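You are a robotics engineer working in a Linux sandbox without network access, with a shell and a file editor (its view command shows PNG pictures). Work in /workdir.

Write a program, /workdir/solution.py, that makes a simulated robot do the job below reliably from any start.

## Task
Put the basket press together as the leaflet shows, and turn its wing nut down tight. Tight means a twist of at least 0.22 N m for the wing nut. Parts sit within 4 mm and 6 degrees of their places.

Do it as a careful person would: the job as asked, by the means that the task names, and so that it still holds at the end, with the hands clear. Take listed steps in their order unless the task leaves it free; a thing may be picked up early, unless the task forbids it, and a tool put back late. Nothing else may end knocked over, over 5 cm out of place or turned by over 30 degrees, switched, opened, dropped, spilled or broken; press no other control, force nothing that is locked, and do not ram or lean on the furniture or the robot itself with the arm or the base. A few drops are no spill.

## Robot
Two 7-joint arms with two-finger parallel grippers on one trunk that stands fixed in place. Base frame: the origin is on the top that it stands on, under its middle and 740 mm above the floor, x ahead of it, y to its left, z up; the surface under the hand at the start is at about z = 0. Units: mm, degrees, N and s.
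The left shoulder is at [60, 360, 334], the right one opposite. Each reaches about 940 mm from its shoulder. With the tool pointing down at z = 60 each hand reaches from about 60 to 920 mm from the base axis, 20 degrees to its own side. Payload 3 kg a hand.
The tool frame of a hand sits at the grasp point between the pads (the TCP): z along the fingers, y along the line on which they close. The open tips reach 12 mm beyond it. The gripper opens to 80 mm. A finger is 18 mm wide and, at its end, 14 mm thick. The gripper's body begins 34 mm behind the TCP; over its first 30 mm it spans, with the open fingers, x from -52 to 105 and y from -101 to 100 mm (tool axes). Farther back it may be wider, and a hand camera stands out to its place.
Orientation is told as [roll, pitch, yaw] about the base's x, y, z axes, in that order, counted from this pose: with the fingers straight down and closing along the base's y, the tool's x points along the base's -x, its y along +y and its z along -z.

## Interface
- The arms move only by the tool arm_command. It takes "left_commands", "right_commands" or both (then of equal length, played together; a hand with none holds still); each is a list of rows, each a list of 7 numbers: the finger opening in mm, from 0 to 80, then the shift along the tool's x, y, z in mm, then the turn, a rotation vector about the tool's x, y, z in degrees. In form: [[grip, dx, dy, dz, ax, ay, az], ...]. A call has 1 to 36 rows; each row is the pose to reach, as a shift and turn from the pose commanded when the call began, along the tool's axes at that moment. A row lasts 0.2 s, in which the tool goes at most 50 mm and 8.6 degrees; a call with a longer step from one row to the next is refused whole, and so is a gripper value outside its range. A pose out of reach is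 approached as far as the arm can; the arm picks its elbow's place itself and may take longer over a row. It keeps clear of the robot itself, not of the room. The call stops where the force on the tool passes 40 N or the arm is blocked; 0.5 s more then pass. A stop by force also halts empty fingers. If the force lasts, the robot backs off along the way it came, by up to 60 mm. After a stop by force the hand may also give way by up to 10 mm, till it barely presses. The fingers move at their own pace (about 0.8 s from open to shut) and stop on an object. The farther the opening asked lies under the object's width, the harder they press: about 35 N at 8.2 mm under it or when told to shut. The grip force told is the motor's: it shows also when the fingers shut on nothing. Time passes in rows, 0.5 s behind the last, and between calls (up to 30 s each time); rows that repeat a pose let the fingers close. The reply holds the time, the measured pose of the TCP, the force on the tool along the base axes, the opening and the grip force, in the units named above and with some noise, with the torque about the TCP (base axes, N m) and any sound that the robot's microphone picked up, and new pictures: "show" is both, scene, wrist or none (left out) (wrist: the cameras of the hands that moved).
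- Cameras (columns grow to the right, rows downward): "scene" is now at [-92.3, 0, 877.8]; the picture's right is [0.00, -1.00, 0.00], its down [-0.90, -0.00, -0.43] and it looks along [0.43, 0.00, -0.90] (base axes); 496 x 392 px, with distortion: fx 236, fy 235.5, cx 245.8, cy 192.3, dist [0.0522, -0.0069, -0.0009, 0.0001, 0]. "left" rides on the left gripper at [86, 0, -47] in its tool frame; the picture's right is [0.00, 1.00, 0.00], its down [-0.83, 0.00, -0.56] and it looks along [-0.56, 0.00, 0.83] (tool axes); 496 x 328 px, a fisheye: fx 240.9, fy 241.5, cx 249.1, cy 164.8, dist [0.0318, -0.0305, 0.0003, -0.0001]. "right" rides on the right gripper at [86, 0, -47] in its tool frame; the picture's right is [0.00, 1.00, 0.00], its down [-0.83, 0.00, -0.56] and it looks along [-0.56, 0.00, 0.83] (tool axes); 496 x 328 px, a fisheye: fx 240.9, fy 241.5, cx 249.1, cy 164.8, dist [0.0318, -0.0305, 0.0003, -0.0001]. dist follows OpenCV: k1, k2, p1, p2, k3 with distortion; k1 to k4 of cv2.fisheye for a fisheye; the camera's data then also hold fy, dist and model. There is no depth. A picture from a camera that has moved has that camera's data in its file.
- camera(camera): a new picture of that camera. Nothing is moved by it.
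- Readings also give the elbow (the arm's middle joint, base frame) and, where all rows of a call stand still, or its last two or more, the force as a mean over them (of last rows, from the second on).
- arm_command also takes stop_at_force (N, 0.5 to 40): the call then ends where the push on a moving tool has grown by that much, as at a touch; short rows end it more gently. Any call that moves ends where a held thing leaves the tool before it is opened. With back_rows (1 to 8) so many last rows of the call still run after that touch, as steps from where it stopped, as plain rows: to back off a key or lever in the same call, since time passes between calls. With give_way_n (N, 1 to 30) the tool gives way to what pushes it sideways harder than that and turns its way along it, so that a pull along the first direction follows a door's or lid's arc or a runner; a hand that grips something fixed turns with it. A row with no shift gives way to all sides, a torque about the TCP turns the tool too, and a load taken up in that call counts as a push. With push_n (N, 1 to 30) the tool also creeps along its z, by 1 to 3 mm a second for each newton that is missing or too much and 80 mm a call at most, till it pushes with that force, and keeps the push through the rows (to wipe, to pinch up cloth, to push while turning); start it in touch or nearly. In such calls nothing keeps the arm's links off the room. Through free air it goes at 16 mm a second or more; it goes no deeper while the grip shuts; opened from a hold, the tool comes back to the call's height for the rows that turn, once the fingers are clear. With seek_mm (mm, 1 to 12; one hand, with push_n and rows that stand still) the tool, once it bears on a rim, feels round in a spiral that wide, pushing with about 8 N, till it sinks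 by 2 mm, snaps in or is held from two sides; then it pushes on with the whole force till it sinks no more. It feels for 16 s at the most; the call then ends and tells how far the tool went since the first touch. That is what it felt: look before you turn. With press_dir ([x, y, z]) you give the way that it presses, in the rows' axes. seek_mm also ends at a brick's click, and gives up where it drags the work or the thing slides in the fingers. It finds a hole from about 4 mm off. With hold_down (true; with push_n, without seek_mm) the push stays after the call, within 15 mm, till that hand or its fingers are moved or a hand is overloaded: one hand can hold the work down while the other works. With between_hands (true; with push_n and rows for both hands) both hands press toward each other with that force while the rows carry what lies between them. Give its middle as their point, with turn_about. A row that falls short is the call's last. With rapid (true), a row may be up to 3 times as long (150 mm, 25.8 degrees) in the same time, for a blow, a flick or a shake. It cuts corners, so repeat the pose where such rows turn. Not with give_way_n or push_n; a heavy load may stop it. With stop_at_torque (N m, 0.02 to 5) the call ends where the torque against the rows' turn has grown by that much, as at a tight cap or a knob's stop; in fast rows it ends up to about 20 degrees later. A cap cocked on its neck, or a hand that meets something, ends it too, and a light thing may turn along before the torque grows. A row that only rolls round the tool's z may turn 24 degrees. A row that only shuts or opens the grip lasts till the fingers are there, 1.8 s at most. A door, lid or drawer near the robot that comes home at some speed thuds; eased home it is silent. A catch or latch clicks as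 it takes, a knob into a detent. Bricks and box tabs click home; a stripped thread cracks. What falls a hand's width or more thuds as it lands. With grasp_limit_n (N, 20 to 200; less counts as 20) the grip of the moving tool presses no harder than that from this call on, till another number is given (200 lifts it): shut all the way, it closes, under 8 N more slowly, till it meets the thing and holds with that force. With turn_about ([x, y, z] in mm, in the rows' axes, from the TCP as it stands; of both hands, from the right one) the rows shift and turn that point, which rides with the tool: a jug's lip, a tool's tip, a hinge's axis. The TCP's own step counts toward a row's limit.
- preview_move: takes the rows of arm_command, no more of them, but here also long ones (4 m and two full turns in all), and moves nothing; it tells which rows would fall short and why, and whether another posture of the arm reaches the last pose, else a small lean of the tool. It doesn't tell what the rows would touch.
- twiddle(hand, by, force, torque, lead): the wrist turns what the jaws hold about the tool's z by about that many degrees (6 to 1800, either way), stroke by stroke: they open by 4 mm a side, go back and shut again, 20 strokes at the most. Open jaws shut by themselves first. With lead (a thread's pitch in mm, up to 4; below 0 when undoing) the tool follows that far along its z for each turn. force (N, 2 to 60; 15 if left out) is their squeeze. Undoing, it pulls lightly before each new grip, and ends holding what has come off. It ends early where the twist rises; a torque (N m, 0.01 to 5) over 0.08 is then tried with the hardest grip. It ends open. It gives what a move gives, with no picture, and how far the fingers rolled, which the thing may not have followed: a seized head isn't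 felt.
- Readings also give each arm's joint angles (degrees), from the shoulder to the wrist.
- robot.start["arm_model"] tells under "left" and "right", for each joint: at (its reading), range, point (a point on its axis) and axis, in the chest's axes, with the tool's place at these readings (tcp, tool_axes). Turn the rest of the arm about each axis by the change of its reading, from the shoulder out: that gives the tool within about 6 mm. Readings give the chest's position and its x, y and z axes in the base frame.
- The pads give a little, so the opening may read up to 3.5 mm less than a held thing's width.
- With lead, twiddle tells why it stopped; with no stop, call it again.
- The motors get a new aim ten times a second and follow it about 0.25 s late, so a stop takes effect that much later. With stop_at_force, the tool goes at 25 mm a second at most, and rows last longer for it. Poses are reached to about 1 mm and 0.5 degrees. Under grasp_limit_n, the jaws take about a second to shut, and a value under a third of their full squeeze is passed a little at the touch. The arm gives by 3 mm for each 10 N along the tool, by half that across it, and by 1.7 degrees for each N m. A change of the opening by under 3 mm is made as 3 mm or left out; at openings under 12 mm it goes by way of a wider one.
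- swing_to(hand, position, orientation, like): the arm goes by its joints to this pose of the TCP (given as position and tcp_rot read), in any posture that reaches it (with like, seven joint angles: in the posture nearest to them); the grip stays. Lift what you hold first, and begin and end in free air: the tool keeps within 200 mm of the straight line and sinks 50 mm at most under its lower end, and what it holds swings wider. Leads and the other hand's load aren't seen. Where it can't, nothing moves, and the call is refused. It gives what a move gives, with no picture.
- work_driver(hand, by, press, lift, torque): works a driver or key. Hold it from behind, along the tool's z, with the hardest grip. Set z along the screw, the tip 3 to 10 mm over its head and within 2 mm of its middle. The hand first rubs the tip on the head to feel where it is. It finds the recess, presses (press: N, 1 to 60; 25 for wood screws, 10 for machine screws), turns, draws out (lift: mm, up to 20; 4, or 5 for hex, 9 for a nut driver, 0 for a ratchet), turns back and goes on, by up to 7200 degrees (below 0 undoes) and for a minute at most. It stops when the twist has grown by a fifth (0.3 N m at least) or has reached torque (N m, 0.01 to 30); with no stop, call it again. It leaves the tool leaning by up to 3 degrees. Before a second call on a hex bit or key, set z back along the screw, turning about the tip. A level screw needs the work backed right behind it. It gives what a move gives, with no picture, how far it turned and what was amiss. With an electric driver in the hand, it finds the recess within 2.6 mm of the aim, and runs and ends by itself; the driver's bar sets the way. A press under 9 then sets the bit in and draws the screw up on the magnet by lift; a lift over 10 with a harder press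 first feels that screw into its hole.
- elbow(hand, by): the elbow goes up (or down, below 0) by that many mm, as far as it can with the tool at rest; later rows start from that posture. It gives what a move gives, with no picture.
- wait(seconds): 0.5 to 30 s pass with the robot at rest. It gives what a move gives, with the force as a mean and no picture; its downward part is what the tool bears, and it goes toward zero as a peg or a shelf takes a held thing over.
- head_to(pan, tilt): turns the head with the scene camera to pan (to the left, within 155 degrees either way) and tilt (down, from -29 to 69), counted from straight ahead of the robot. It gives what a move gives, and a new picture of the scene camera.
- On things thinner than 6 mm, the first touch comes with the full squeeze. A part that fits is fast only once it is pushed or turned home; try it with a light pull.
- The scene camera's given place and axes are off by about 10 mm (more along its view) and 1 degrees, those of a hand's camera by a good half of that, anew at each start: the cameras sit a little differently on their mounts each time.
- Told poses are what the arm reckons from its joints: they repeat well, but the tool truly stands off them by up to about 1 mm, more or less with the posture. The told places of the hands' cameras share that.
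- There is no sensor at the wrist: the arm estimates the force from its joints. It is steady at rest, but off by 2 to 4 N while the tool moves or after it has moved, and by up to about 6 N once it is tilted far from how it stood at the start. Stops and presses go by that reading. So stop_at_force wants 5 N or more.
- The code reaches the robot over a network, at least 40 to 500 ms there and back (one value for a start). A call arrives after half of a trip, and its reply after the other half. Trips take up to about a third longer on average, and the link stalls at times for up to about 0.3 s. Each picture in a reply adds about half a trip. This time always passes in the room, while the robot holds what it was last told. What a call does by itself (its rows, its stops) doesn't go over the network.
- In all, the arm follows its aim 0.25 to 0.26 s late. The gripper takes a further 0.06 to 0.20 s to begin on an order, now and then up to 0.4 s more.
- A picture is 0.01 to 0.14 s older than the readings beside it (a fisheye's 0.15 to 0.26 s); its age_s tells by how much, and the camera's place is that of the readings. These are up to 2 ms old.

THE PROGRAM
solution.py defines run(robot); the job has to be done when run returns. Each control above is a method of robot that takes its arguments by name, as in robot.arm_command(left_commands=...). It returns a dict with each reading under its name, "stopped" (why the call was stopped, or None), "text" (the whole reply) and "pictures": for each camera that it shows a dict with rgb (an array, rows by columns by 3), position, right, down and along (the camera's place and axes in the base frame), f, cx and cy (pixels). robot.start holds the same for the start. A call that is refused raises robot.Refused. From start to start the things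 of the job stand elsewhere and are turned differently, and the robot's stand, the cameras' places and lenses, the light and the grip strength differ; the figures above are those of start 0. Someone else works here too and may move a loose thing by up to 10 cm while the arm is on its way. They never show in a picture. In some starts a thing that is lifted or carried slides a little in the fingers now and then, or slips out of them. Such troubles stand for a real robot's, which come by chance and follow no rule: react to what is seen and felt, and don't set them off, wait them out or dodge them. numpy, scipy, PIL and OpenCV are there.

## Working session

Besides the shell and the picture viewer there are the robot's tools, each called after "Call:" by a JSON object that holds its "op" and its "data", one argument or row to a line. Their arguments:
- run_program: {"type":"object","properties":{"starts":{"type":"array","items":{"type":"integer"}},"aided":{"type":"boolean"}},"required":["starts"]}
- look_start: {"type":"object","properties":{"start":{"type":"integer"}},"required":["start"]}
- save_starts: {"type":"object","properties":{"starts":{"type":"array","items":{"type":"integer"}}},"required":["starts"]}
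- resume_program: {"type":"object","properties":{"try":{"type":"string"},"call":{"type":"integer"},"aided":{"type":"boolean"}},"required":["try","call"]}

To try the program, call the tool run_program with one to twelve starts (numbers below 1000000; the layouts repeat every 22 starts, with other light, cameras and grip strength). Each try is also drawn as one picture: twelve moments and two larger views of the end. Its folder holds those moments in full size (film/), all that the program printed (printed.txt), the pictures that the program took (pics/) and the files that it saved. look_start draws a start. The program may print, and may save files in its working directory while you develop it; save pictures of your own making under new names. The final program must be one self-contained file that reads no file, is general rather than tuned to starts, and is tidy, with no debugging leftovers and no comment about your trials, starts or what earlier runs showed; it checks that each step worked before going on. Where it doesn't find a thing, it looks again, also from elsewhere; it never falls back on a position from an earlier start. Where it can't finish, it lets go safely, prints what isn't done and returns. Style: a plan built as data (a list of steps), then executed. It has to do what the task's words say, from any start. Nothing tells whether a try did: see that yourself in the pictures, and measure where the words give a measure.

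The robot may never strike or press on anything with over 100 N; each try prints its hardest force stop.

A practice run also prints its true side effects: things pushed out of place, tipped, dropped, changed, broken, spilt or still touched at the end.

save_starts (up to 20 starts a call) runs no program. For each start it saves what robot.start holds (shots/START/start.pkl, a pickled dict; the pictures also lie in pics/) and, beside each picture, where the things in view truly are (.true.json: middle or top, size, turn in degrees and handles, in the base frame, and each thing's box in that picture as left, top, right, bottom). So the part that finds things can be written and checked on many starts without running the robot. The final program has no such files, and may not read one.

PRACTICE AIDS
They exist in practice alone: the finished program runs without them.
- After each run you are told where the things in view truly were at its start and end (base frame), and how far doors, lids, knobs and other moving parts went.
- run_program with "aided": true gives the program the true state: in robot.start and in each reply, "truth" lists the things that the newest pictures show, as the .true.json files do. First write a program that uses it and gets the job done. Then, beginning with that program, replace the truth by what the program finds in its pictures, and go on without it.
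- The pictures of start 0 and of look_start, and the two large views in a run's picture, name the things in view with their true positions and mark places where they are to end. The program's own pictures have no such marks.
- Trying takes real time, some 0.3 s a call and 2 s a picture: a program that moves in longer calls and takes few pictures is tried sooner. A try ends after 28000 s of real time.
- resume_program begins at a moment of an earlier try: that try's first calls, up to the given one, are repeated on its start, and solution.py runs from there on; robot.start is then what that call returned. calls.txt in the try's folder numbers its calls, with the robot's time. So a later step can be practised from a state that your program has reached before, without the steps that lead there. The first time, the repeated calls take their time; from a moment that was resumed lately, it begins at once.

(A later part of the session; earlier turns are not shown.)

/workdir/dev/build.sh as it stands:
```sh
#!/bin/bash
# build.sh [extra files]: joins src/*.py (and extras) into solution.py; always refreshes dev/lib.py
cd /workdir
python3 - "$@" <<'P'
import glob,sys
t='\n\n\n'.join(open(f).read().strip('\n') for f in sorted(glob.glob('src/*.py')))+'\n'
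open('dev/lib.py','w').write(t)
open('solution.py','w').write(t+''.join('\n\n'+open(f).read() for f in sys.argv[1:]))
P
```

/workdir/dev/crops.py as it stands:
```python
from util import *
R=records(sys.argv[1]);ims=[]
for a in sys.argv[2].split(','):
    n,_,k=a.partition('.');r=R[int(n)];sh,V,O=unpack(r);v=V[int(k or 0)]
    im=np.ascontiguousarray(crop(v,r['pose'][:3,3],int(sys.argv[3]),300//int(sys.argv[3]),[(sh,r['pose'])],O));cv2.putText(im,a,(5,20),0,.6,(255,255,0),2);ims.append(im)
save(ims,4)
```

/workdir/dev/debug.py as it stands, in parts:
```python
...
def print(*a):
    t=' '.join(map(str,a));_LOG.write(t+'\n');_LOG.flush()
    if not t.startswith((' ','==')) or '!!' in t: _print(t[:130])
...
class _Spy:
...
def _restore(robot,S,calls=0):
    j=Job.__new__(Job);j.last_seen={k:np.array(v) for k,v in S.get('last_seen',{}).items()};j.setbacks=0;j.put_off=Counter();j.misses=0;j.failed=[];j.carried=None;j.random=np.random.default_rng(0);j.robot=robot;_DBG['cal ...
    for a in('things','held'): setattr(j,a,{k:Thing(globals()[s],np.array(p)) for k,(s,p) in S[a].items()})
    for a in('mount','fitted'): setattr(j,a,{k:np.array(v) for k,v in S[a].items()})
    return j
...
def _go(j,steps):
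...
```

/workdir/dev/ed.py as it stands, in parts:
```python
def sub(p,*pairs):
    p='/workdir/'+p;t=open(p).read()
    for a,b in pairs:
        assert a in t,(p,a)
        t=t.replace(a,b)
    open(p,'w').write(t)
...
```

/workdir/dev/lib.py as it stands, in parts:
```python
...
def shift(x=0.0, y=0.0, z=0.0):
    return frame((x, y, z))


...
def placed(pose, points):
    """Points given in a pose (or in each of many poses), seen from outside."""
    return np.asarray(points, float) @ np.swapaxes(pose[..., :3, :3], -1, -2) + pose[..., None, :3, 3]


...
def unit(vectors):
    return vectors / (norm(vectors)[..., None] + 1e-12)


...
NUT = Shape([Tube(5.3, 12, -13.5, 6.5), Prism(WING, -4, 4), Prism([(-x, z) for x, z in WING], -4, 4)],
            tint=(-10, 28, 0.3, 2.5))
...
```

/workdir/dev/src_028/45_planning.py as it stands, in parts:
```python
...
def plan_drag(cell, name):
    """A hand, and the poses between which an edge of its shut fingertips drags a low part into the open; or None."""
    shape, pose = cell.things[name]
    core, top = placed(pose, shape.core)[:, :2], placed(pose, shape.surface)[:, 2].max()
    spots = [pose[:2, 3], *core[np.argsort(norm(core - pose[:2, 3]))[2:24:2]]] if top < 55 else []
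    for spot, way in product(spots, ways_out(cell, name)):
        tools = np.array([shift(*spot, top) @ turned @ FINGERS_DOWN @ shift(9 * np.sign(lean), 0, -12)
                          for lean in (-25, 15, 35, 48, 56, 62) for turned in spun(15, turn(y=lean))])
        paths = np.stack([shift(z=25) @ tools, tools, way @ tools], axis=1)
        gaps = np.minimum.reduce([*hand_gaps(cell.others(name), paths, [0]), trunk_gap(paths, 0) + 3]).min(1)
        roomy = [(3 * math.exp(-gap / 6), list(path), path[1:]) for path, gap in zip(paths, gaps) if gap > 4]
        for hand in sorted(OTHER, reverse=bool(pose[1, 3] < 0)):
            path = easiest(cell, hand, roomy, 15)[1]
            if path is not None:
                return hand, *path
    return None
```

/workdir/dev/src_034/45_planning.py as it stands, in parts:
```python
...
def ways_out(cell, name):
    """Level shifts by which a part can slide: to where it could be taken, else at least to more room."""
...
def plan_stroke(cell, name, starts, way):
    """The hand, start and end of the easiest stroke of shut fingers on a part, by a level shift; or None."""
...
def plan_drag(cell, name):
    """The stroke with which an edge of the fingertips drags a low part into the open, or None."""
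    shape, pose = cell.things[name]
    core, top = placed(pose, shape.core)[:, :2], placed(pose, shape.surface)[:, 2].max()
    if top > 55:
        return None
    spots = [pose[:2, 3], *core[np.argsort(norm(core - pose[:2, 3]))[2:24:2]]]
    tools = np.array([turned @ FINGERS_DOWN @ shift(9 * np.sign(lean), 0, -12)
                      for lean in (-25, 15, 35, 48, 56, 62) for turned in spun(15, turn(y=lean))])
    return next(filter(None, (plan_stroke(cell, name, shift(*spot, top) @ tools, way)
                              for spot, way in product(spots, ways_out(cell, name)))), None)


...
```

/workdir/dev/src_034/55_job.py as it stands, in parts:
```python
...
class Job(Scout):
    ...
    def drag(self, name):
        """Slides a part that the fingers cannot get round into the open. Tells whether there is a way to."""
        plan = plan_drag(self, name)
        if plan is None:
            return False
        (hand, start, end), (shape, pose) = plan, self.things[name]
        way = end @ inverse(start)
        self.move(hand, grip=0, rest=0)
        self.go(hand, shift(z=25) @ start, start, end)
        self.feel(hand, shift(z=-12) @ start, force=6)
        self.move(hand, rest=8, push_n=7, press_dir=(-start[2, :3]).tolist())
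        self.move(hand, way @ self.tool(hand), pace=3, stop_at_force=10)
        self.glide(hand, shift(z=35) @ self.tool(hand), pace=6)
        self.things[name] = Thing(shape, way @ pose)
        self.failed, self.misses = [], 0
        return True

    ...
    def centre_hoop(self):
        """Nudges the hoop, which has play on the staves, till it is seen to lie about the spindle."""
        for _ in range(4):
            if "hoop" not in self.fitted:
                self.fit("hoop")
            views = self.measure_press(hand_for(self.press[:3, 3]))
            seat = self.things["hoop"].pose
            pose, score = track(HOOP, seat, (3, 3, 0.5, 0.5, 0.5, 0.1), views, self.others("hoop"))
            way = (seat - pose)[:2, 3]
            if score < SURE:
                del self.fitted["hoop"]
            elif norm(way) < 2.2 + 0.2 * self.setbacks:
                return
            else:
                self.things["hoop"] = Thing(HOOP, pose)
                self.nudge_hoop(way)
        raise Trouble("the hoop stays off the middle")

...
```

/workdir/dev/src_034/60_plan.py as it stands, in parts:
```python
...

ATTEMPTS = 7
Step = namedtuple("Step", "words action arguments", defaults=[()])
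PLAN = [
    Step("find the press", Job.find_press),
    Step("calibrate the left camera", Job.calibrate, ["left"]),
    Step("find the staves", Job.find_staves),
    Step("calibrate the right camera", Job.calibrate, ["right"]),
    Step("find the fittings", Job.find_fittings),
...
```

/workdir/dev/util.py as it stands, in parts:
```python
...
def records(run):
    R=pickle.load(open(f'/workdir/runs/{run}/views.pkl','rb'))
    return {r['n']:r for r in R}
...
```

```bash
cd /workdir; grep -h -A1 "find_staves" runs/034_*/log.txt | grep others | grep -o ", 0\.[0-9]*)\|others" | tr -d '\n,)' | sed 's/others/\n/g'; echo; dev/lg 034_start0 140 | grep -A22 "== fill stave slot 7"; dev/lg 034_start40 150 | grep -A22 "== put the hoop" | tail -16; dev/lg 034_start3 150| grep -B3 -A3 "^Trouble"
```

```text
 0.53 0.52 0.51 0.48 0.42 0.4 0.39 0.22
 0.53 0.52 0.5 0.49 0.47 0.44 0.4
 0.55 0.51 0.48 0.47 0.44 0.41 0.41 0.26 0.24
 0.55 0.49 0.48 0.48 0.43 0.42 0.41 0.26 0.21
 0.53 0.48 0.47 0.47 0.47 0.47 0.4 0.26
 0.52 0.46 0.46 0.46 0.44 0.43 0.42
 0.55 0.52 0.49 0.48 0.46 0.46 0.42 0.25 0.22
 0.51 0.5 0.5 0.48 0.48 0.46 0.41 0.24
 0.5 0.49 0.46 0.45 0.45 0.44 0.38 0.27 0.24
 0.5 0.47 0.46 0.45 0.44 0.4 0.39 0.24 0.2
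 0.55 0.49 0.46 0.44 0.41 0.36 0.36 0.23
 0.47 0.46 0.46 0.46 0.4 0.39 0.38 0.25
== fill stave slot 7 after call 284 clock 660.4
  plan stave 7 (8.7, 'right', 'grip', 2, 'to', [307.0, 15.0, 72.0]) 0.3s
  #68 take STAVE 0.77 at [260.3 367.   51.6] tilt 0.9 d [ 0.1 -1.3 -1.2  0.1 -0.8  0.6] err [ 1.3  0.  -1.4] tt 0
  KEY 294 right hand out of reach, approached as far as the arm can row 7 (row 7: the arm would meet the robot's body; short by 5.0 mm and 0
    c294 r {'force': 8} p[260.4, 358.7, 112.4] f[-3.7, 0.4, 0.0] t[0.11, -0.18, -0.07] w25.1  OUT OF REACH
Trouble when trying to fill stave slot 7: the fingers do not get hold of the stave 7
  #69 inspect STAVE 0.77 at [259.2 366.9  53.3] tilt 0.3  err [ 0.2 -0.1  0.3] tt 0
  plan stave 7 (11.6, 'right', 'grip', 2, 'to', [274.0, 29.0, 72.0]) 0.3s
  #70 take STAVE 0.72 at [260.1 365.5  52.3] tilt 0.0 d [-1.5 -0.9 -1.9 -0.  -0.   0. ] err [ 1.1 -1.5 -0.7] tt 0
  KEY 318 right hand out of reach, approached as far as the arm can row 6 (row 6: the arm would meet the robot's body; short by 4.0 mm and 0
    c318 r {'force': 8} p[260.2, 357.0, 114.7] f[-2.1, -1.1, 0.7] t[0.23, -0.17, 0.08] w25.1  OUT OF REACH
Trouble when trying to fill stave slot 7: the fingers do not get hold of the stave 7
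  #71 inspect STAVE 0.78 at [259.1 367.1  53.7] tilt 0.1  err [0.1 0.1 0.7] tt 0
  drag stave 7 None 0.0s
  plan stave 7 (12.8, 'left', 'grip', 3, 'to', [307.0, 15.0, 72.0]) 0.3s
  #72 take STAVE 0.59 at [259.6 367.2  54.7] tilt 0.2 d [ 0.  -0.4  0.   0.2  0.   0.1] err [0.6 0.2 1.7] tt 0
    c341 l {'force': 8} p[260.2, 366.6, 96.4] f[4.6, 1.6, 0.2] t[-0.18, 0.32, -0.04] w24.6  
    c342 l {} p[260.1, 366.5, 96.4] f[4.7, 1.6, 0.2] t[-0.16, 0.33, -0.05] w8.4  
    c344 l {'force': 14} p[260.3, 379.1, 130.4] f[5.0, 0.6, 0.0] t[-0.15, 0.18, -0.32] w8.1  
  #73 check_hold STAVE 0.71 at [260.5 378.7  87.2] tilt 0.1 d [-1.  -0.7 -2.1  0.  -0.1  0. ] err [ 0.5 -1.3  0.2] tt 0
  #74 check_hold STAVE 0.40 at [306.4  15.1 194.3] tilt 0.3 d [ 0.   0.2 -0.2  0.2 -0.1  0.1] err [-0.6  1.1  0.3] tt 0
  #76 check_hold STAVE 0.52 at [307.1  16.4  97.6] tilt 0.4 d [ 0.   0.  -0.2  0.  -0.1  0.1] err [-0.9  1.4  0.6] tt 0
    c354 l {'force': 10} p[307.5, 15.7, 120.6] f[-1.5, 2.1, 0.6] t[-0.42, -0.08, 0.21] w8.1  
  #84 check_hold HOOP 0.73 at [ 306.6 -267.5   56.6] tilt 0.4 d [ 0.2 -0.1 -0.4 -0.1  0.  -0.1] err [ 1.6 -0.5 -0.4] tt 0
  #85 check_hold HOOP 0.38 at [321.2 -63.5 164.9] tilt 7.6 d [  0.   -0.2 -15.3  -6.2   3.8  -0.1] err [ 2.2 -1.5 -0.1] tt 13
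  #87 check_hold HOOP 0.45 at [321.1 -63.7 131.5] tilt 0.3 d [ 0.1  0.2 -0.2 -0.2 -0.1 -0. ] err [ 3.1 -1.7  0.5] tt 6
    c389 l {'force': 10} p[270.8, -46.2, 132.9] f[0.9, -1.4, 1.3] t[0.15, 0.25, -0.03] w14.3  
    c390 l {'force': 10} p[269.6, -46.2, 132.7] f[-0.2, -1.4, 0.3] t[0.05, 0.08, 0.03] w14.3  
    c394 l {'force': 10} p[321.5, -65.1, 135.8] f[-0.8, -2.0, 2.7] t[0.22, 0.33, -0.09] w79.6 STOP31
    c395 l {'force': 10} p[321.5, -65.1, 136.0] f[1.4, -0.4, 4.8] t[0.18, 0.51, 0.04] w79.6 STOP5
  PUSHED 5.5
    c396 l {'force': 22} p[320.8, -66.0, 134.4] f[0.1, -1.0, 7.0] t[0.18, 0.42, 0.1] w79.6 STOP11
    c397 l {'force': 22} p[321.2, -66.5, 134.0] f[0.6, 0.1, 6.6] t[0.04, 0.31, -0.01] w79.4 STOP11
  PUSHED 3.7
Trouble when trying to put the hoop over the staves: the top of the hoop is felt 4 mm off its place
  #89 inspect HOOP 0.83 at [317.7 -63.6 109.6] tilt 0.3  err [-0.3  0.4 -1.4] tt 0
  #90 measure_press PRESS 0.65 at [320.5 -63.9  -1. ] tilt 0.0 d [ 0.1  0.7 -1.   0.  -0.   0.1] 
== centre the hoop after call 413 clock 808.3
  #91 measure_press PRESS 0.68 at [320.3 -63.7  -0.9] tilt 0.0 d [ 0.1  0.2 -0.9 -0.  -0.   0.1] 
  #96 inspect NUT 0.67 at [ 166.9 -496.    14. ] tilt 5.5  err [-0.1 -0.   0. ] tt 0
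  plan nut (4.8, 'right', 'grip', 584, 'to', [240.0, -320.0, 24.0]) 4.7s
  #97 take NUT 0.00 at [ 166.9 -496.    14.6] tilt 5.5 d [ 0.  0.  0. -0.  0. -0.] err [75.9 33.   0.6] tt 0
Trouble when trying to put the wing nut on the spindle: the nut is no longer where it was
  #98 inspect NUT 0.00 at [ 174.6 -493.2   15.6] tilt 13.2  err [83.6 35.8  1.6] tt 0
  #99 locate NUT 0.56 at [  91.  -528.    14.9] tilt 1.2  err [0.  1.  0.9] tt 0
  #100 inspect NUT 0.61 at [  90.7 -528.4   16.3] tilt 1.9  err [-0.3  0.6  2.3] tt 0
```

```bash
cd /workdir && dev/lg 034_start38 125 | sed -n '/== put the wing/,/== turn/p' | grep "inspect\|drag\|plan\|Trouble\|NOROUTE\|MOVED\|moved" | sed 's/  */ /g'; grep -h TWIST runs/034_*/log.txt | tr -d '\n'
```

```text
 #95 inspect NUT 0.69 at [ 167.4 -393.5 9.5] tilt 88.9 err [-0.6 -0.5 -2.5] tt 90
 drag nut ('right', [172.0, -395.0, 38.0], [-0.8, 0.21, -0.56], [-30.0, -63.0, 0.0]) 51.7s
 #97 inspect NUT 0.70 at [ 167.4 -392.9 9.4] tilt 89.7 err [-1.6 0.1 -2.6] tt 90
 drag nut ('right', [172.0, -394.0, 38.0], [-0.8, 0.21, -0.56], [-30.0, -63.0, 0.0]) 34.3s
 #99 inspect NUT 0.63 at [ 169. -395.2 12. ] tilt 88.0 err [-1. -0.2 0. ] tt 90
 drag nut ('right', [173.0, -398.0, 39.0], [-0.72, 0.41, -0.56], [14.0, -14.0, 0.0]) 32.5s
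 #100 inspect NUT 0.71 at [ 170.4 -392.5 11.4] tilt 89.5 err [-0.6 -0.5 -0.6] tt 90
 drag nut ('right', [175.0, -394.0, 38.0], [-0.8, 0.21, -0.56], [-43.0, -90.0, 0.0]) 21.8s
 #101 inspect NUT 0.00 at [ 122.9 -484.8 11.7] tilt 86.5 err [-48.1 -92.8 -0.3] tt 90
 #103 inspect NUT 0.70 at [ 170.8 -392.4 10.6] tilt 88.4 err [-0.2 -0.4 -1.4] tt 90
 drag nut ('right', [176.0, -394.0, 39.0], [-0.8, 0.21, -0.56], [-43.0, -90.0, 0.0]) 19.9s
 #104 inspect NUT 0.00 at [ 127.2 -478.4 12. ] tilt 98.9 err [-44.8 -86.4 -0. ] tt 90
 #106 inspect NUT 0.70 at [ 171.3 -391.8 10.8] tilt 89.3 err [-0.7 0.2 -1.2] tt 90
 drag nut ('right', [176.0, -394.0, 38.0], [-0.72, 0.41, -0.56], [8.0, -18.0, 0.0]) 19.7s
 #107 inspect NUT 0.70 at [ 171.9 -391.7 11.8] tilt 90.7 err [-0.1 -0.7 -0.2] tt 90
 drag nut ('right', [176.0, -394.0, 38.0], [-0.72, 0.41, -0.56], [8.0, -18.0, 0.0]) 20.6s
 #108 inspect NUT 0.72 at [ 171.5 -391.2 11.5] tilt 88.1 err [-0.5 -0.2 -0.5] tt 90
 drag nut ('right', [176.0, -394.0, 39.0], [-0.72, 0.41, -0.56], [8.0, -18.0, 0.0]) 18.8s
Trouble when trying to put the wing nut on the spindle: the nut cannot be held so as to fit it
 #109 inspect NUT 0.69 at [ 172.8 -397.2 11.1] tilt 88.6 err [-0.2 0.8 -0.9] tt 90
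 drag nut ('right', [178.0, -396.0, 38.0], [-0.8, -0.21, -0.56], [8.0, -18.0, 0.0]) 19.4s
 #110 inspect NUT 0.70 at [ 177.2 -408.9 11.6] tilt 91.0 err [ 0.2 0.1 -0.4] tt 90
 drag nut ('right', [182.0, -408.0, 38.0], [-0.8, -0.21, -0.56], [8.0, -18.0, 0.0]) 18.9s
 #111 inspect NUT 0.70 at [ 182.2 -420. 11.6] tilt 90.9 err [ 0.2 -0. -0.4] tt 90
 drag nut ('right', [185.0, -421.0, 39.0], [-0.64, 0.37, -0.67], [0.0, -20.0, 0.0]) 21.3s
 #112 inspect NUT 0.65 at [ 182.2 -432.4 10.5] tilt 90.1 err [ 0.2 0.6 -1.5] tt 90
 drag nut ('right', [182.0, -432.0, 39.0], [-0.15, 0.55, -0.82], [-30.0, -63.0, 0.0]) 19.5s
 NOROUTE right [-98.1, -26.9, 67.2, 173.8, 41.9, 56.9, -15.2] [69.0, 68.0, -83.0, 174.0, 78.0, 99.0, -28.0] [20. 6.9] [ 55
Trouble when trying to put the wing nut on the spindle: no clear way for the right arm
 #113 inspect NUT 0.67 at [ 182.4 -432.7 11.8] tilt 90.4 err [ 0.4 0.3 -0.2] tt 90
 drag nut ('right', [182.0, -432.0, 39.0], [-0.15, 0.55, -0.82], [-30.0, -63.0, 0.0]) 18.8s
 NOROUTE right [47.6, 71.1, -79.9, 167.2, 71.9, 95.6, -40.8] [-32.0, -11.0, -16.0, 173.0, -16.0, 47.0, -4.0] [11.3 20. ] [21
 REFUSED swing_to it found no way there; nothing moved from [25.1, -32.3, -43.0, 131.6, -1.8, 79.0, -21.5] to [14.0, -71.0, 
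 #115 inspect NUT 0.67 at [ 181.5 -433.5 11.9] tilt 90.1 err [ 0.5 0.5 -0.1] tt 90
 drag nut ('right', [181.0, -433.0, 39.0], [-0.15, 0.55, -0.82], [-30.0, -63.0, 0.0]) 19.1s
 #116 inspect NUT 0.00 at [ 145.2 -500.1 11.9] tilt 98.1 err [-33.8 -64.1 -0.1] tt 90
 #118 inspect NUT 0.67 at [ 179.4 -436.1 12.1] tilt 91.6 err [ 0.4 -0.1 0.1] tt 90
 drag nut ('right', [182.0, -438.0, 39.0], [-0.64, 0.37, -0.67], [0.0, -20.0, 0.0]) 19.7s
 #119 inspect NUT 0.67 at [ 179.2 -436.4 11.1] tilt 89.9 err [ 0.2 0.6 -0.9] tt 90
 drag nut ('right', [182.0, -438.0, 39.0], [-0.64, 0.37, -0.67], [0.0, -20.0, 0.0]) 21.6s
 #120 inspect NUT 0.67 at [ 178.9 -449.7 10.2] tilt 89.8 err [-0.1 0.3 -1.8] tt 90
 plan nut (16.5, 'right', 'grip', 815, 'to', [420.0, 80.0, 12.0]) 1.9s
 REFUSED swing_to it found no way there; nothing moved from [-34.9, 9.5, -24.0, 164.2, -153.6, -13.8, -3.0] to [-5.0, 1.0, -
 REFUSED swing_to it found no way there; nothing moved from [7.2, -16.5, -7.9, 155.5, -76.7, -9.8, -16.2] to [31.0, 23.0, 16
 #124 inspect NUT 0.62 at [414.1 88.4 11.1] tilt 89.6 err [ 0.1 0.4 -0.9] tt 90
 plan nut (5.6, 'right', 'grip', 338, 'to', [420.0, -340.0, 22.0]) 3.5s
 #128 inspect NUT 0.66 at [ 421.7 -341.9 20.5] tilt 89.9 err [ 0.7 0.1 -1.5] tt 90
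 plan nut (12.7, 'right', 'grip', 540, 'to', [240.0, -380.0, 24.0]) 26.5s
 #132 inspect NUT 0.65 at [ 238.7 -380.5 22.3] tilt 0.6 err [-0.3 0.5 -1.7] tt 0
 plan nut (4.8, 'right', 'grip', 11, 'to', [261.0, -3.0, 161.0]) 2.7s
  TWIST 0.31  TWIST 0.3  TWIST 0.57  TWIST 0.33  TWIST 0.67  TWIST 0.25  TWIST 0.57  TWIST 0.41  TWIST 0.32  TWIST 0.2  TWIST 0.6  TWIST 0.2  TWIST 0.21  TWIST 0.21  TWIST 0.68  TWIST 0.32  TWIST 0.72  TWIST 0.09  TWIST 0.18  TWIST 0.65  TWIST 0.65  TWIST 0.35  TWIST 0.28  TWIST 0.18  TWIST 0.73  TWIST 0.29  TWIST 0.73  TWIST 0.27  TWIST 0.23  TWIST 0.65  TWIST 0.68  TWIST 0.19  TWIST 0.04  TWIST 0.75  TWIST 0.59  TWIST 0.38  TWIST 0.4  TWIST 0.57
```

```bash
cd /workdir; dev/lg 034_start38 175 | sed -n '/== put the wing/,/== turn/p' | sed 's/  */ /g; s/ t\[[^]]*\]//; s/ w0.0//; s/right hand out of reach, approached as far as the arm can//' > /tmp/l.txt; grep -A9 "#95 inspect" /tmp/l.txt; grep -A8 "#100 inspect" /tmp/l.txt;  grep -A8 "#109 inspect" /tmp/l.txt; grep -A8 "#115 inspect" /tmp/l.txt
export PYTHONPATH=$PYTHONPATH:/workdir/dev OMP_NUM_THREADS=1; python3 dev/crops.py 034_start38 95,100,109,115 150; python3 - <<'P'
from util import *
R=records('034_start38')
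for n in (95,100,109,115):
    p=R[n]['pose'];s=placed(p,NUT.surface);print(n,p[:3,0],p[:3,2],s[s[:,2].argmax()])
P
```

```text
 #95 inspect NUT 0.69 at [ 167.4 -393.5 9.5] tilt 88.9 err [-0.6 -0.5 -2.5] tt 90
 drag nut ('right', [172.0, -395.0, 38.0], [-0.8, 0.21, -0.56], [-30.0, -63.0, 0.0]) 51.7s
 c408 r {} p[223.5, -360.3, 77.7] f[1.4, -2.1, -0.8] 
 c411 r {'force': 6} p[172.4, -394.8, 37.5] f[1.1, -1.1, 1.4] STOP15
 c412 r {'force': 6} p[172.2, -394.8, 37.4] f[1.7, -0.7, 1.3] STOP2
 c413 r {'push_n': 7} p[172.2, -395.1, 37.4] f[2.0, 0.1, 6.1] 
 c414 r {'force': 10} p[168.5, -403.5, 37.3] f[-2.3, -0.4, 4.7] STOP5
 #96 locate NUT 0.57 at [ 168.1 -393.1 11.1] tilt 89.7 err [-0.9 -0.1 -0.9] tt 90
 #97 inspect NUT 0.70 at [ 167.4 -392.9 9.4] tilt 89.7 err [-1.6 0.1 -2.6] tt 90
 drag nut ('right', [172.0, -394.0, 38.0], [-0.8, 0.21, -0.56], [-30.0, -63.0, 0.0]) 34.3s
 #100 inspect NUT 0.71 at [ 170.4 -392.5 11.4] tilt 89.5 err [-0.6 -0.5 -0.6] tt 90
 drag nut ('right', [175.0, -394.0, 38.0], [-0.8, 0.21, -0.56], [-43.0, -90.0, 0.0]) 21.8s
 c461 r {} p[239.2, -377.1, 79.4] f[0.3, -1.7, -2.2] 
 c464 r {'force': 6} p[174.8, -393.7, 37.6] f[-1.6, -0.7, -0.1] STOP16
 c465 r {'force': 6} p[174.8, -393.7, 37.6] f[-0.5, -1.5, -0.6] STOP2
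 c466 r {'push_n': 7} p[175.9, -393.9, 37.4] f[-0.5, -1.7, 3.5] 
 c467 r {'force': 10} p[170.4, -404.9, 37.3] f[0.9, 0.0, -0.2] STOP6
 #101 inspect NUT 0.00 at [ 122.9 -484.8 11.7] tilt 86.5 err [-48.1 -92.8 -0.3] tt 90
 #102 locate NUT 0.55 at [ 171.9 -391.2 10.1] tilt 90.5 err [ 0.9 0.8 -1.9] tt 90
 #109 inspect NUT 0.69 at [ 172.8 -397.2 11.1] tilt 88.6 err [-0.2 0.8 -0.9] tt 90
 drag nut ('right', [178.0, -396.0, 38.0], [-0.8, -0.21, -0.56], [8.0, -18.0, 0.0]) 19.4s
 c567 r {} p[235.4, -377.6, 79.2] f[1.6, -1.7, -0.4] 
 c570 r {'force': 6} p[177.7, -396.5, 37.7] f[0.5, -0.9, -1.6] STOP16
 c571 r {'force': 6} p[177.6, -396.5, 37.7] f[0.4, -1.1, -1.0] STOP2
 c572 r {'push_n': 7} p[178.1, -396.4, 37.6] f[0.2, -0.9, 7.3] 
 c573 r {'force': 10} p[185.1, -414.1, 37.3] f[0.1, 4.0, 8.2] 
 #110 inspect NUT 0.70 at [ 177.2 -408.9 11.6] tilt 91.0 err [ 0.2 0.1 -0.4] tt 90
 drag nut ('right', [182.0, -408.0, 38.0], [-0.8, -0.21, -0.56], [8.0, -18.0, 0.0]) 18.9s
 #115 inspect NUT 0.67 at [ 181.5 -433.5 11.9] tilt 90.1 err [ 0.5 0.5 -0.1] tt 90
 drag nut ('right', [181.0, -433.0, 39.0], [-0.15, 0.55, -0.82], [-30.0, -63.0, 0.0]) 19.1s
 c669 r {} p[200.1, -466.4, 95.4] f[-1.4, 0.0, -0.1] 
 c676 r {'force': 6} p[182.0, -433.7, 38.4] f[1.6, 1.1, 2.3] STOP16
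 c677 r {'force': 6} p[182.0, -433.7, 38.4] f[1.5, 0.9, 2.5] STOP2
 c678 r {'push_n': 7} p[182.0, -434.2, 38.4] f[1.1, 2.3, 9.8] 
 c679 r {'force': 10} p[152.2, -496.5, 36.5] f[-0.7, 0.1, 1.1] 
 #116 inspect NUT 0.00 at [ 145.2 -500.1 11.9] tilt 98.1 err [-33.8 -64.1 -0.1] tt 90
 #117 locate NUT 0.65 at [ 178.9 -437.7 12.2] tilt 89.5 err [-0.1 -1.7 0.2] tt 90
95 [ 0.08 -0.97  0.21] [-1.   -0.08  0.02] [ 161.23 -394.47   21.57]
100 [ 0.13 -0.95  0.27] [-0.99 -0.14  0.01] [ 164.04 -393.1    23.45]
109 [ 0.14 -0.96 -0.25] [-0.99 -0.15  0.02] [ 166.34 -396.14   23.05]
115 [ 0.13 -0.95 -0.29] [-0.99 -0.13 -0.  ] [ 178.94 -406.97   24.1 ]
```

View /tmp/m1.png

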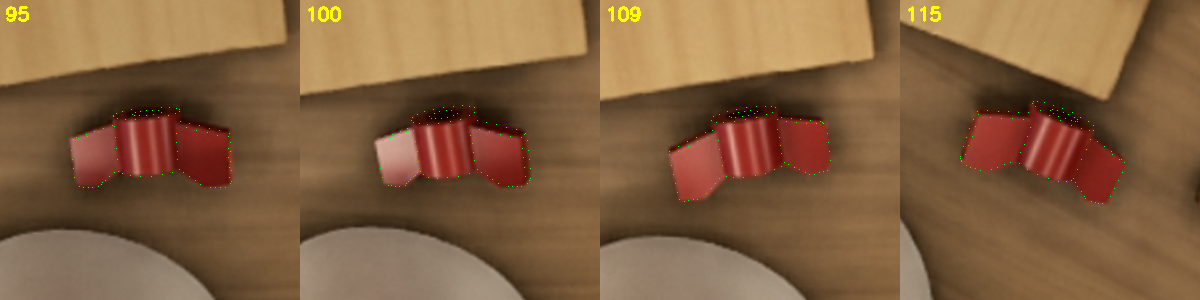

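```bash
cd /workdir && export PYTHONPATH=$PYTHONPATH:/workdir/dev OMP_NUM_THREADS=1; python3 - <<'P'
from ed import *
sub('src/45_planning.py',('''    return next(filter(None, (plan_stroke(cell, name, shift(*spot, top) @ tools, way)
                              for spot, way in product(spots, ways_out(cell, name)))), None)
''','''    for spot, way in product(spots, ways_out(cell, name)):
        # From a little behind the spot, so that the fingertips don't slide off a round part's crest.
        stroke = plan_stroke(cell, name, shift(*spot - 3 * unit(way[:2, 3]), top) @ tools, way)
        if stroke:
            return stroke
    return None
'''))
sub('src/55_job.py',('pace=3, stop_at_force=10)','pace=3, stop_at_force=18)'),('2.2 + 0.2 * self.setbacks','2.2 + 0.15 * self.setbacks'))
sub('src/60_plan.py',('ATTEMPTS = 7','ATTEMPTS = 10'))
P
grep "== put the wing" runs/034_start38/log.txt; N=$(grep "== put the wing" runs/034_start38/log.txt | sed 's/.*call \([0-9]*\).*/\1/')
cat > dev/x5.py <<P
def run(robot):
    j=_restore(_Spy(robot),$(cat runs/034_start38/state_$N.txt),$N)
    _go(j,[s for s in PLAN if s.words.startswith('put the wing')])
P
dev/build.sh dev/debug.py dev/x5.py;  dev/lg 034_start29 130 | sed -n '/== put the wing/,/== turn/p' | grep "inspect\|drag\|plan\|Trouble\|check_hold\| {} " | sed 's/  */ /g; s/ d \[.*\] err/ err/; s/ f\[.*\] w/ w/; s/when trying.*spindle//'
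```

```text
== put the wing nut on the spindle after call 402 clock 774.0
 #104 inspect NUT 0.68 at [ 180.6 -435.2 18.3] tilt 28.6 err [-0.4 -0.2 0.3] tt 27
 plan nut (4.8, 'right', 'grip', 588, 'to', [280.0, -320.0, 28.0]) 3.2s
 c448 r {} p[200.1, -423.7, 37.0] w7.8 
 #106 check_hold NUT 0.59 at [ 192.6 -428.3 50.7] tilt 28.4 err [-0.4 -0.3 0.7] tt 28
 #107 check_hold NUT 0.62 at [ 279.3 -320.1 66.8] tilt 28.7 err [-0.7 -0.1 -0.2] tt 28
 #108 inspect NUT 0.70 at [ 287. -324.4 22.2] tilt 2.2 err [-1. -0.4 -1.8] tt 0
 plan nut (4.5, 'right', 'grip', 11, 'to', [321.0, -102.0, 161.0]) 4.7s
 c470 r {} p[292.7, -325.0, 29.3] w23.5 
Trouble : the nut has slipped
 #111 inspect NUT 0.69 at [ 294.5 -325.6 22.2] tilt 0.4 err [-0.5 -0.6 -1.8] tt 0
 plan nut (4.3, 'right', 'grip', 5, 'to', [321.0, -102.0, 161.0]) 2.1s
 c495 r {} p[296.2, -326.0, 26.1] w23.8 
 #113 check_hold NUT 0.60 at [ 301.6 -326.2 61.3] tilt 0.1 err [-0.4 -0.2 -0.7] tt 0
Trouble : stopped (right hand): the held thing left the tool; the commanded pose is 
 #115 inspect NUT 0.00 at [ 343.6 -217. 15.5] tilt 37.5 err [-88.4 7. 1.5] tt 0
 #117 inspect NUT 0.67 at [ 431.9 -224.2 12.6] tilt 0.3 err [-0.1 -0.2 -1.4] tt 0
 plan nut (2.8, 'right', 'grip', 0, 'to', [321.0, -102.0, 161.0]) 0.6s
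 c542 r {} p[431.2, -223.9, 15.5] w23.8 
 #119 check_hold NUT 0.47 at [ 431.1 -224.5 52.5] tilt 0.4 err [ 0.1 -0.5 -0.5] tt 0
 c545 r {} p[431.6, -223.9, 105.0] w0.0 STOP4
Trouble : STOP4
 #121 inspect NUT 0.57 at [ 416.5 -264.7 11.2] tilt 90.5 err [-0.5 0.3 -0.8] tt 90
 plan nut (7.1, 'right', 'grip', 447, 'to', [420.0, -440.0, 22.0]) 2.7s
 c569 r {} p[415.9, -266.4, 20.8] w57.7 
 #123 check_hold NUT 0.50 at [ 415.4 -259.7 49.9] tilt 90.7 err [ 0.4 -0.7 -0.1] tt 89
Trouble : stopped (right hand): the held thing left the tool; the commanded pose is 
 #125 inspect NUT 0.66 at [ 456.2 -326.9 21.2] tilt 90.5 err [ 0.2 0.1 -0.8] tt 90
 plan nut (5.2, 'right', 'grip', 779, 'to', [420.0, -440.0, 22.0]) 2.2s
 c599 r {} p[438.7, -316.5, 34.0] w20.9 
 #127 check_hold NUT 0.27 at [ 465.6 -327. 58.8] tilt 90.5 err [-1.4 -1. -0.2] tt 89
 #128 check_hold NUT 0.19 at [ 421.3 -437.3 60.5] tilt 91.0 err [-1.7 -2.3 -0.5] tt 88
 #129 inspect NUT 0.58 at [ 421.3 -437.2 20.4] tilt 90.2 err [ 0.3 -0.2 -1.6] tt 90
 plan nut (12.2, 'right', 'grip', 432, 'to', [240.0, -440.0, 24.0]) 8.7s
 c624 r {} p[416.7, -425.7, 28.0] w57.7 
 #131 check_hold NUT 0.68 at [ 417. -426. 55.8] tilt 92.3 err [ 1. -1. -0.2] tt 90
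 #132 check_hold NUT 0.71 at [ 239.2 -437.5 62.7] tilt 2.4 err [-0.8 1.5 -1.3] tt 1
 #133 inspect NUT 0.61 at [ 241. -441.2 23.9] tilt 0.9 err [ 0. -0.2 -0.1] tt 0
 plan nut (4.6, 'right', 'grip', 16, 'to', [321.0, -102.0, 161.0]) 2.0s
 c650 r {} p[242.8, -442.7, 31.3] w57.7 
 #135 check_hold NUT 0.64 at [ 248. -450.7 57.9] tilt 0.1 err [-1. 0.3 -0.1] tt 0
 #136 check_hold NUT 0.53 at [ 320.2 -102.2 206.2] tilt 0.2 err [-0.8 -1.2 -0.8] tt 0
 #138 check_hold NUT 0.56 at [ 322.2 -103.3 177.6] tilt 0.5 err [ 0.2 -0.3 -0.4] tt 0
```

Call:
{"op": "resume_program", "data": {
  "try": "034_start38",
  "call": 402,
  "aided": true
}}

```text
start 38: the program ran to its end; ended at 1204 s after 162 calls; force stops 0; side effects: none; picture: runs/035_start38/film.png
truly, at the start (base frame, mm): basket press middle [253.0, 2.0, 77.0], turned -120.0 degrees; oak stave middle [430.0, 367.0, 53.0], turned -90.0 degrees; oak stave middle [430.0, 309.0, 53.0], turned -90.0 degrees; oak stave middle [430.0, 251.0, 53.0], turned -90.0 degrees; oak stave middle [430.0, 193.0, 53.0], turned -90.0 degrees; oak stave middle [310.0, 367.0, 53.0], turned -90.0 degrees; oak stave middle [310.0, 309.0, 53.0], turned -90.0 degrees; oak stave middle [310.0, 251.0, 53.0], turned -90.0 degrees; oak stave middle [310.0, 193.0, 53.0], turned -90.0 degrees; pressing plate middle [223.0, -291.0, 25.0], turned 96.0 degrees; steel hoop middle [354.0, -248.0, 17.0], turned 105.0 degrees; pressing block middle [428.0, -404.0, 45.0], turned -68.0 degrees; brass collar middle [312.0, -360.0, 15.0], turned -21.0 degrees; press leaflet middle [610.0, -10.0, 133.0], turned -90.0 degrees; stave board middle [340.0, 280.0, 12.0], turned -90.0 degrees; fittings board middle [332.0, -303.0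, 5.0], turned -82.0 degrees
truly, at the end (base frame, mm): basket press middle [253.0, 2.0, 77.0], turned -120.0 degrees; oak stave middle [250.0, 43.0, 73.0], turned -165.0 degrees; oak stave middle [308.0, 9.0, 73.0], turned -75.0 degrees; oak stave middle [275.0, -48.0, 73.0], turned -165.0 degrees; oak stave middle [217.0, -15.0, 73.0], turned -75.0 degrees; oak stave middle [286.0, 38.0, 73.0], turned -30.0 degrees; oak stave middle [303.0, -26.0, 73.0], turned -120.0 degrees; oak stave middle [239.0, -44.0, 73.0], turned -30.0 degrees; oak stave middle [221.0, 20.0, 73.0], turned -120.0 degrees; pressing plate middle [262.0, -3.0, 45.0], turned 96.0 degrees; steel hoop middle [262.0, -3.0, 111.0], turned 98.0 degrees; pressing block middle [262.0, -3.0, 95.0], turned -8.0 degrees; brass collar middle [263.0, -3.0, 135.0], turned 36.0 degrees; wing nut middle [262.0, -3.0, 162.0], turned 106.0 degrees; gilt-rimmed glass middle [312.0, -585.0, 51.0], turned -90.0 degrees; gilt-rimmed glass middle [312.0, -705.0, 51.0], turned -90.0 degrees
ALL DONE
real 1216s cpu 244s calls 564
```

```bash
cd /workdir; R=$(ls runs | tail -1); dev/lg $R 150 | grep "inspect\|drag\|plan\|Trouble\|NOROUTE\|MOVED\|moved\|: 18}" | sed 's/  */ /g; s/ t\[[^]]*\]//'
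```

```text
 #1 inspect NUT 0.69 at [ 168.1 -393.2 11. ] tilt 89.4 err [ 0.1 -0.2 -1. ] tt 90
 drag nut ('right', [174.0, -392.0, 38.0], [-0.8, 0.21, -0.56], [-30.0, -63.0, 0.0]) 22.6s
 c415 r {'force': 18} p[144.2, -454.8, 36.4] f[1.4, -0.5, -1.4] w0.0 
 #3 inspect NUT 0.69 at [ 161.4 -408.6 12.4] tilt 140.7 err [-0.6 -0.6 -0.6] tt 139
 drag nut ('right', [168.0, -409.0, 45.0], [-0.72, 0.41, -0.56], [-62.0, -78.0, 0.0]) 27.9s
 c436 r {'force': 18} p[105.1, -486.4, 43.5] f[0.3, 0.7, 0.1] w0.0 
 #5 inspect NUT 0.77 at [ 158.2 -418.6 12.7] tilt 179.6 err [ 0.2 0.4 -1.3] tt 180
 drag nut ('right', [164.0, -420.0, 41.0], [-0.59, 0.59, -0.56], [-78.0, -62.0, 0.0]) 30.9s
 c462 r {'force': 18} p[86.0, -482.2, 41.3] f[2.4, 1.9, 9.1] w0.0 
 #6 inspect NUT 0.69 at [ 80.7 -479.7 13.2] tilt 178.5 err [-0.3 0.3 -0.8] tt 180
 plan nut (7.0, 'right', 'grip', 135, 'to', [420.0, -340.0, 24.0]) 1.8s
 #10 inspect NUT 0.71 at [ 420.9 -340.2 22.5] tilt 178.5 err [-0.1 0.8 -1.5] tt 180
 plan nut (8.7, 'right', 'grip', 343, 'to', [420.0, -220.0, 22.0]) 69.1s
 #14 inspect NUT 0.63 at [ 423.7 -219.2 19.9] tilt 90.7 err [ 0.7 -0.2 -2.1] tt 90
 plan nut (10.2, 'right', 'grip', 550, 'to', [420.0, -340.0, 24.0]) 25.7s
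 #18 inspect NUT 0.66 at [ 421.7 -340.1 21.9] tilt 0.5 err [ 0.7 -0.1 -2.1] tt 0
 plan nut (2.7, 'right', 'grip', 0, 'to', [261.0, -3.0, 161.0]) 0.7s
```

```bash
cd /workdir && dev/build.sh && rm -rf dev/src_036 && cp -r src dev/src_036 && wc -l solution.py && awk 'length>120{print "long", FNR}' solution.py; grep -n "print(\|open(\|truth\|pickle\|trial\b\|start [0-9]" solution.py | cut -c1-150; python3 - <<'P'
import ast,re,collections
t=open('/workdir/solution.py').read();T=ast.parse(t)
c=collections.Counter(re.findall(r'[A-Za-z_]\w*',t))
names=set()
for n in ast.walk(T):
    if isinstance(n,(ast.FunctionDef,ast.ClassDef)): names.add(n.name)
    if isinstance(n,ast.Name) and isinstance(n.ctx,ast.Store): names.add(n.id)
    if isinstance(n,ast.alias): names.add(n.asname or n.name)
print('used once:',[n for n in names if c[n]<2])
import importlib.util as u;s=u.spec_from_file_location('s','/workdir/solution.py');m=u.module_from_spec(s);s.loader.exec_module(m);print([p.words for p in m.PLAN][-7:])
P
md5sum solution.py
```

```text
1688 solution.py
618:        def misfit(trial):
619:            camera = mount @ step_of(trial[:6])
620:            return np.concatenate([view.misfit(match, press @ step_of(trial[6:]) if pose is None else pose,
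1650:                print(f"Trouble when trying to {step.words}: {trouble}")
1688:    print("Not done: " + "; ".join(step.words for step in to_do) if to_do else "The press is together, its nut tight.")
used once: ['run']
['fill stave slot 8', 'put the hoop over the staves', 'centre the hoop', 'put the collar on the block', 'put the wing nut on the spindle', 'turn the wing nut down tight', 'see that the hoop has stayed in its place']
c4f42fc31e2f6b0838a41575987c7b7d  solution.py
```

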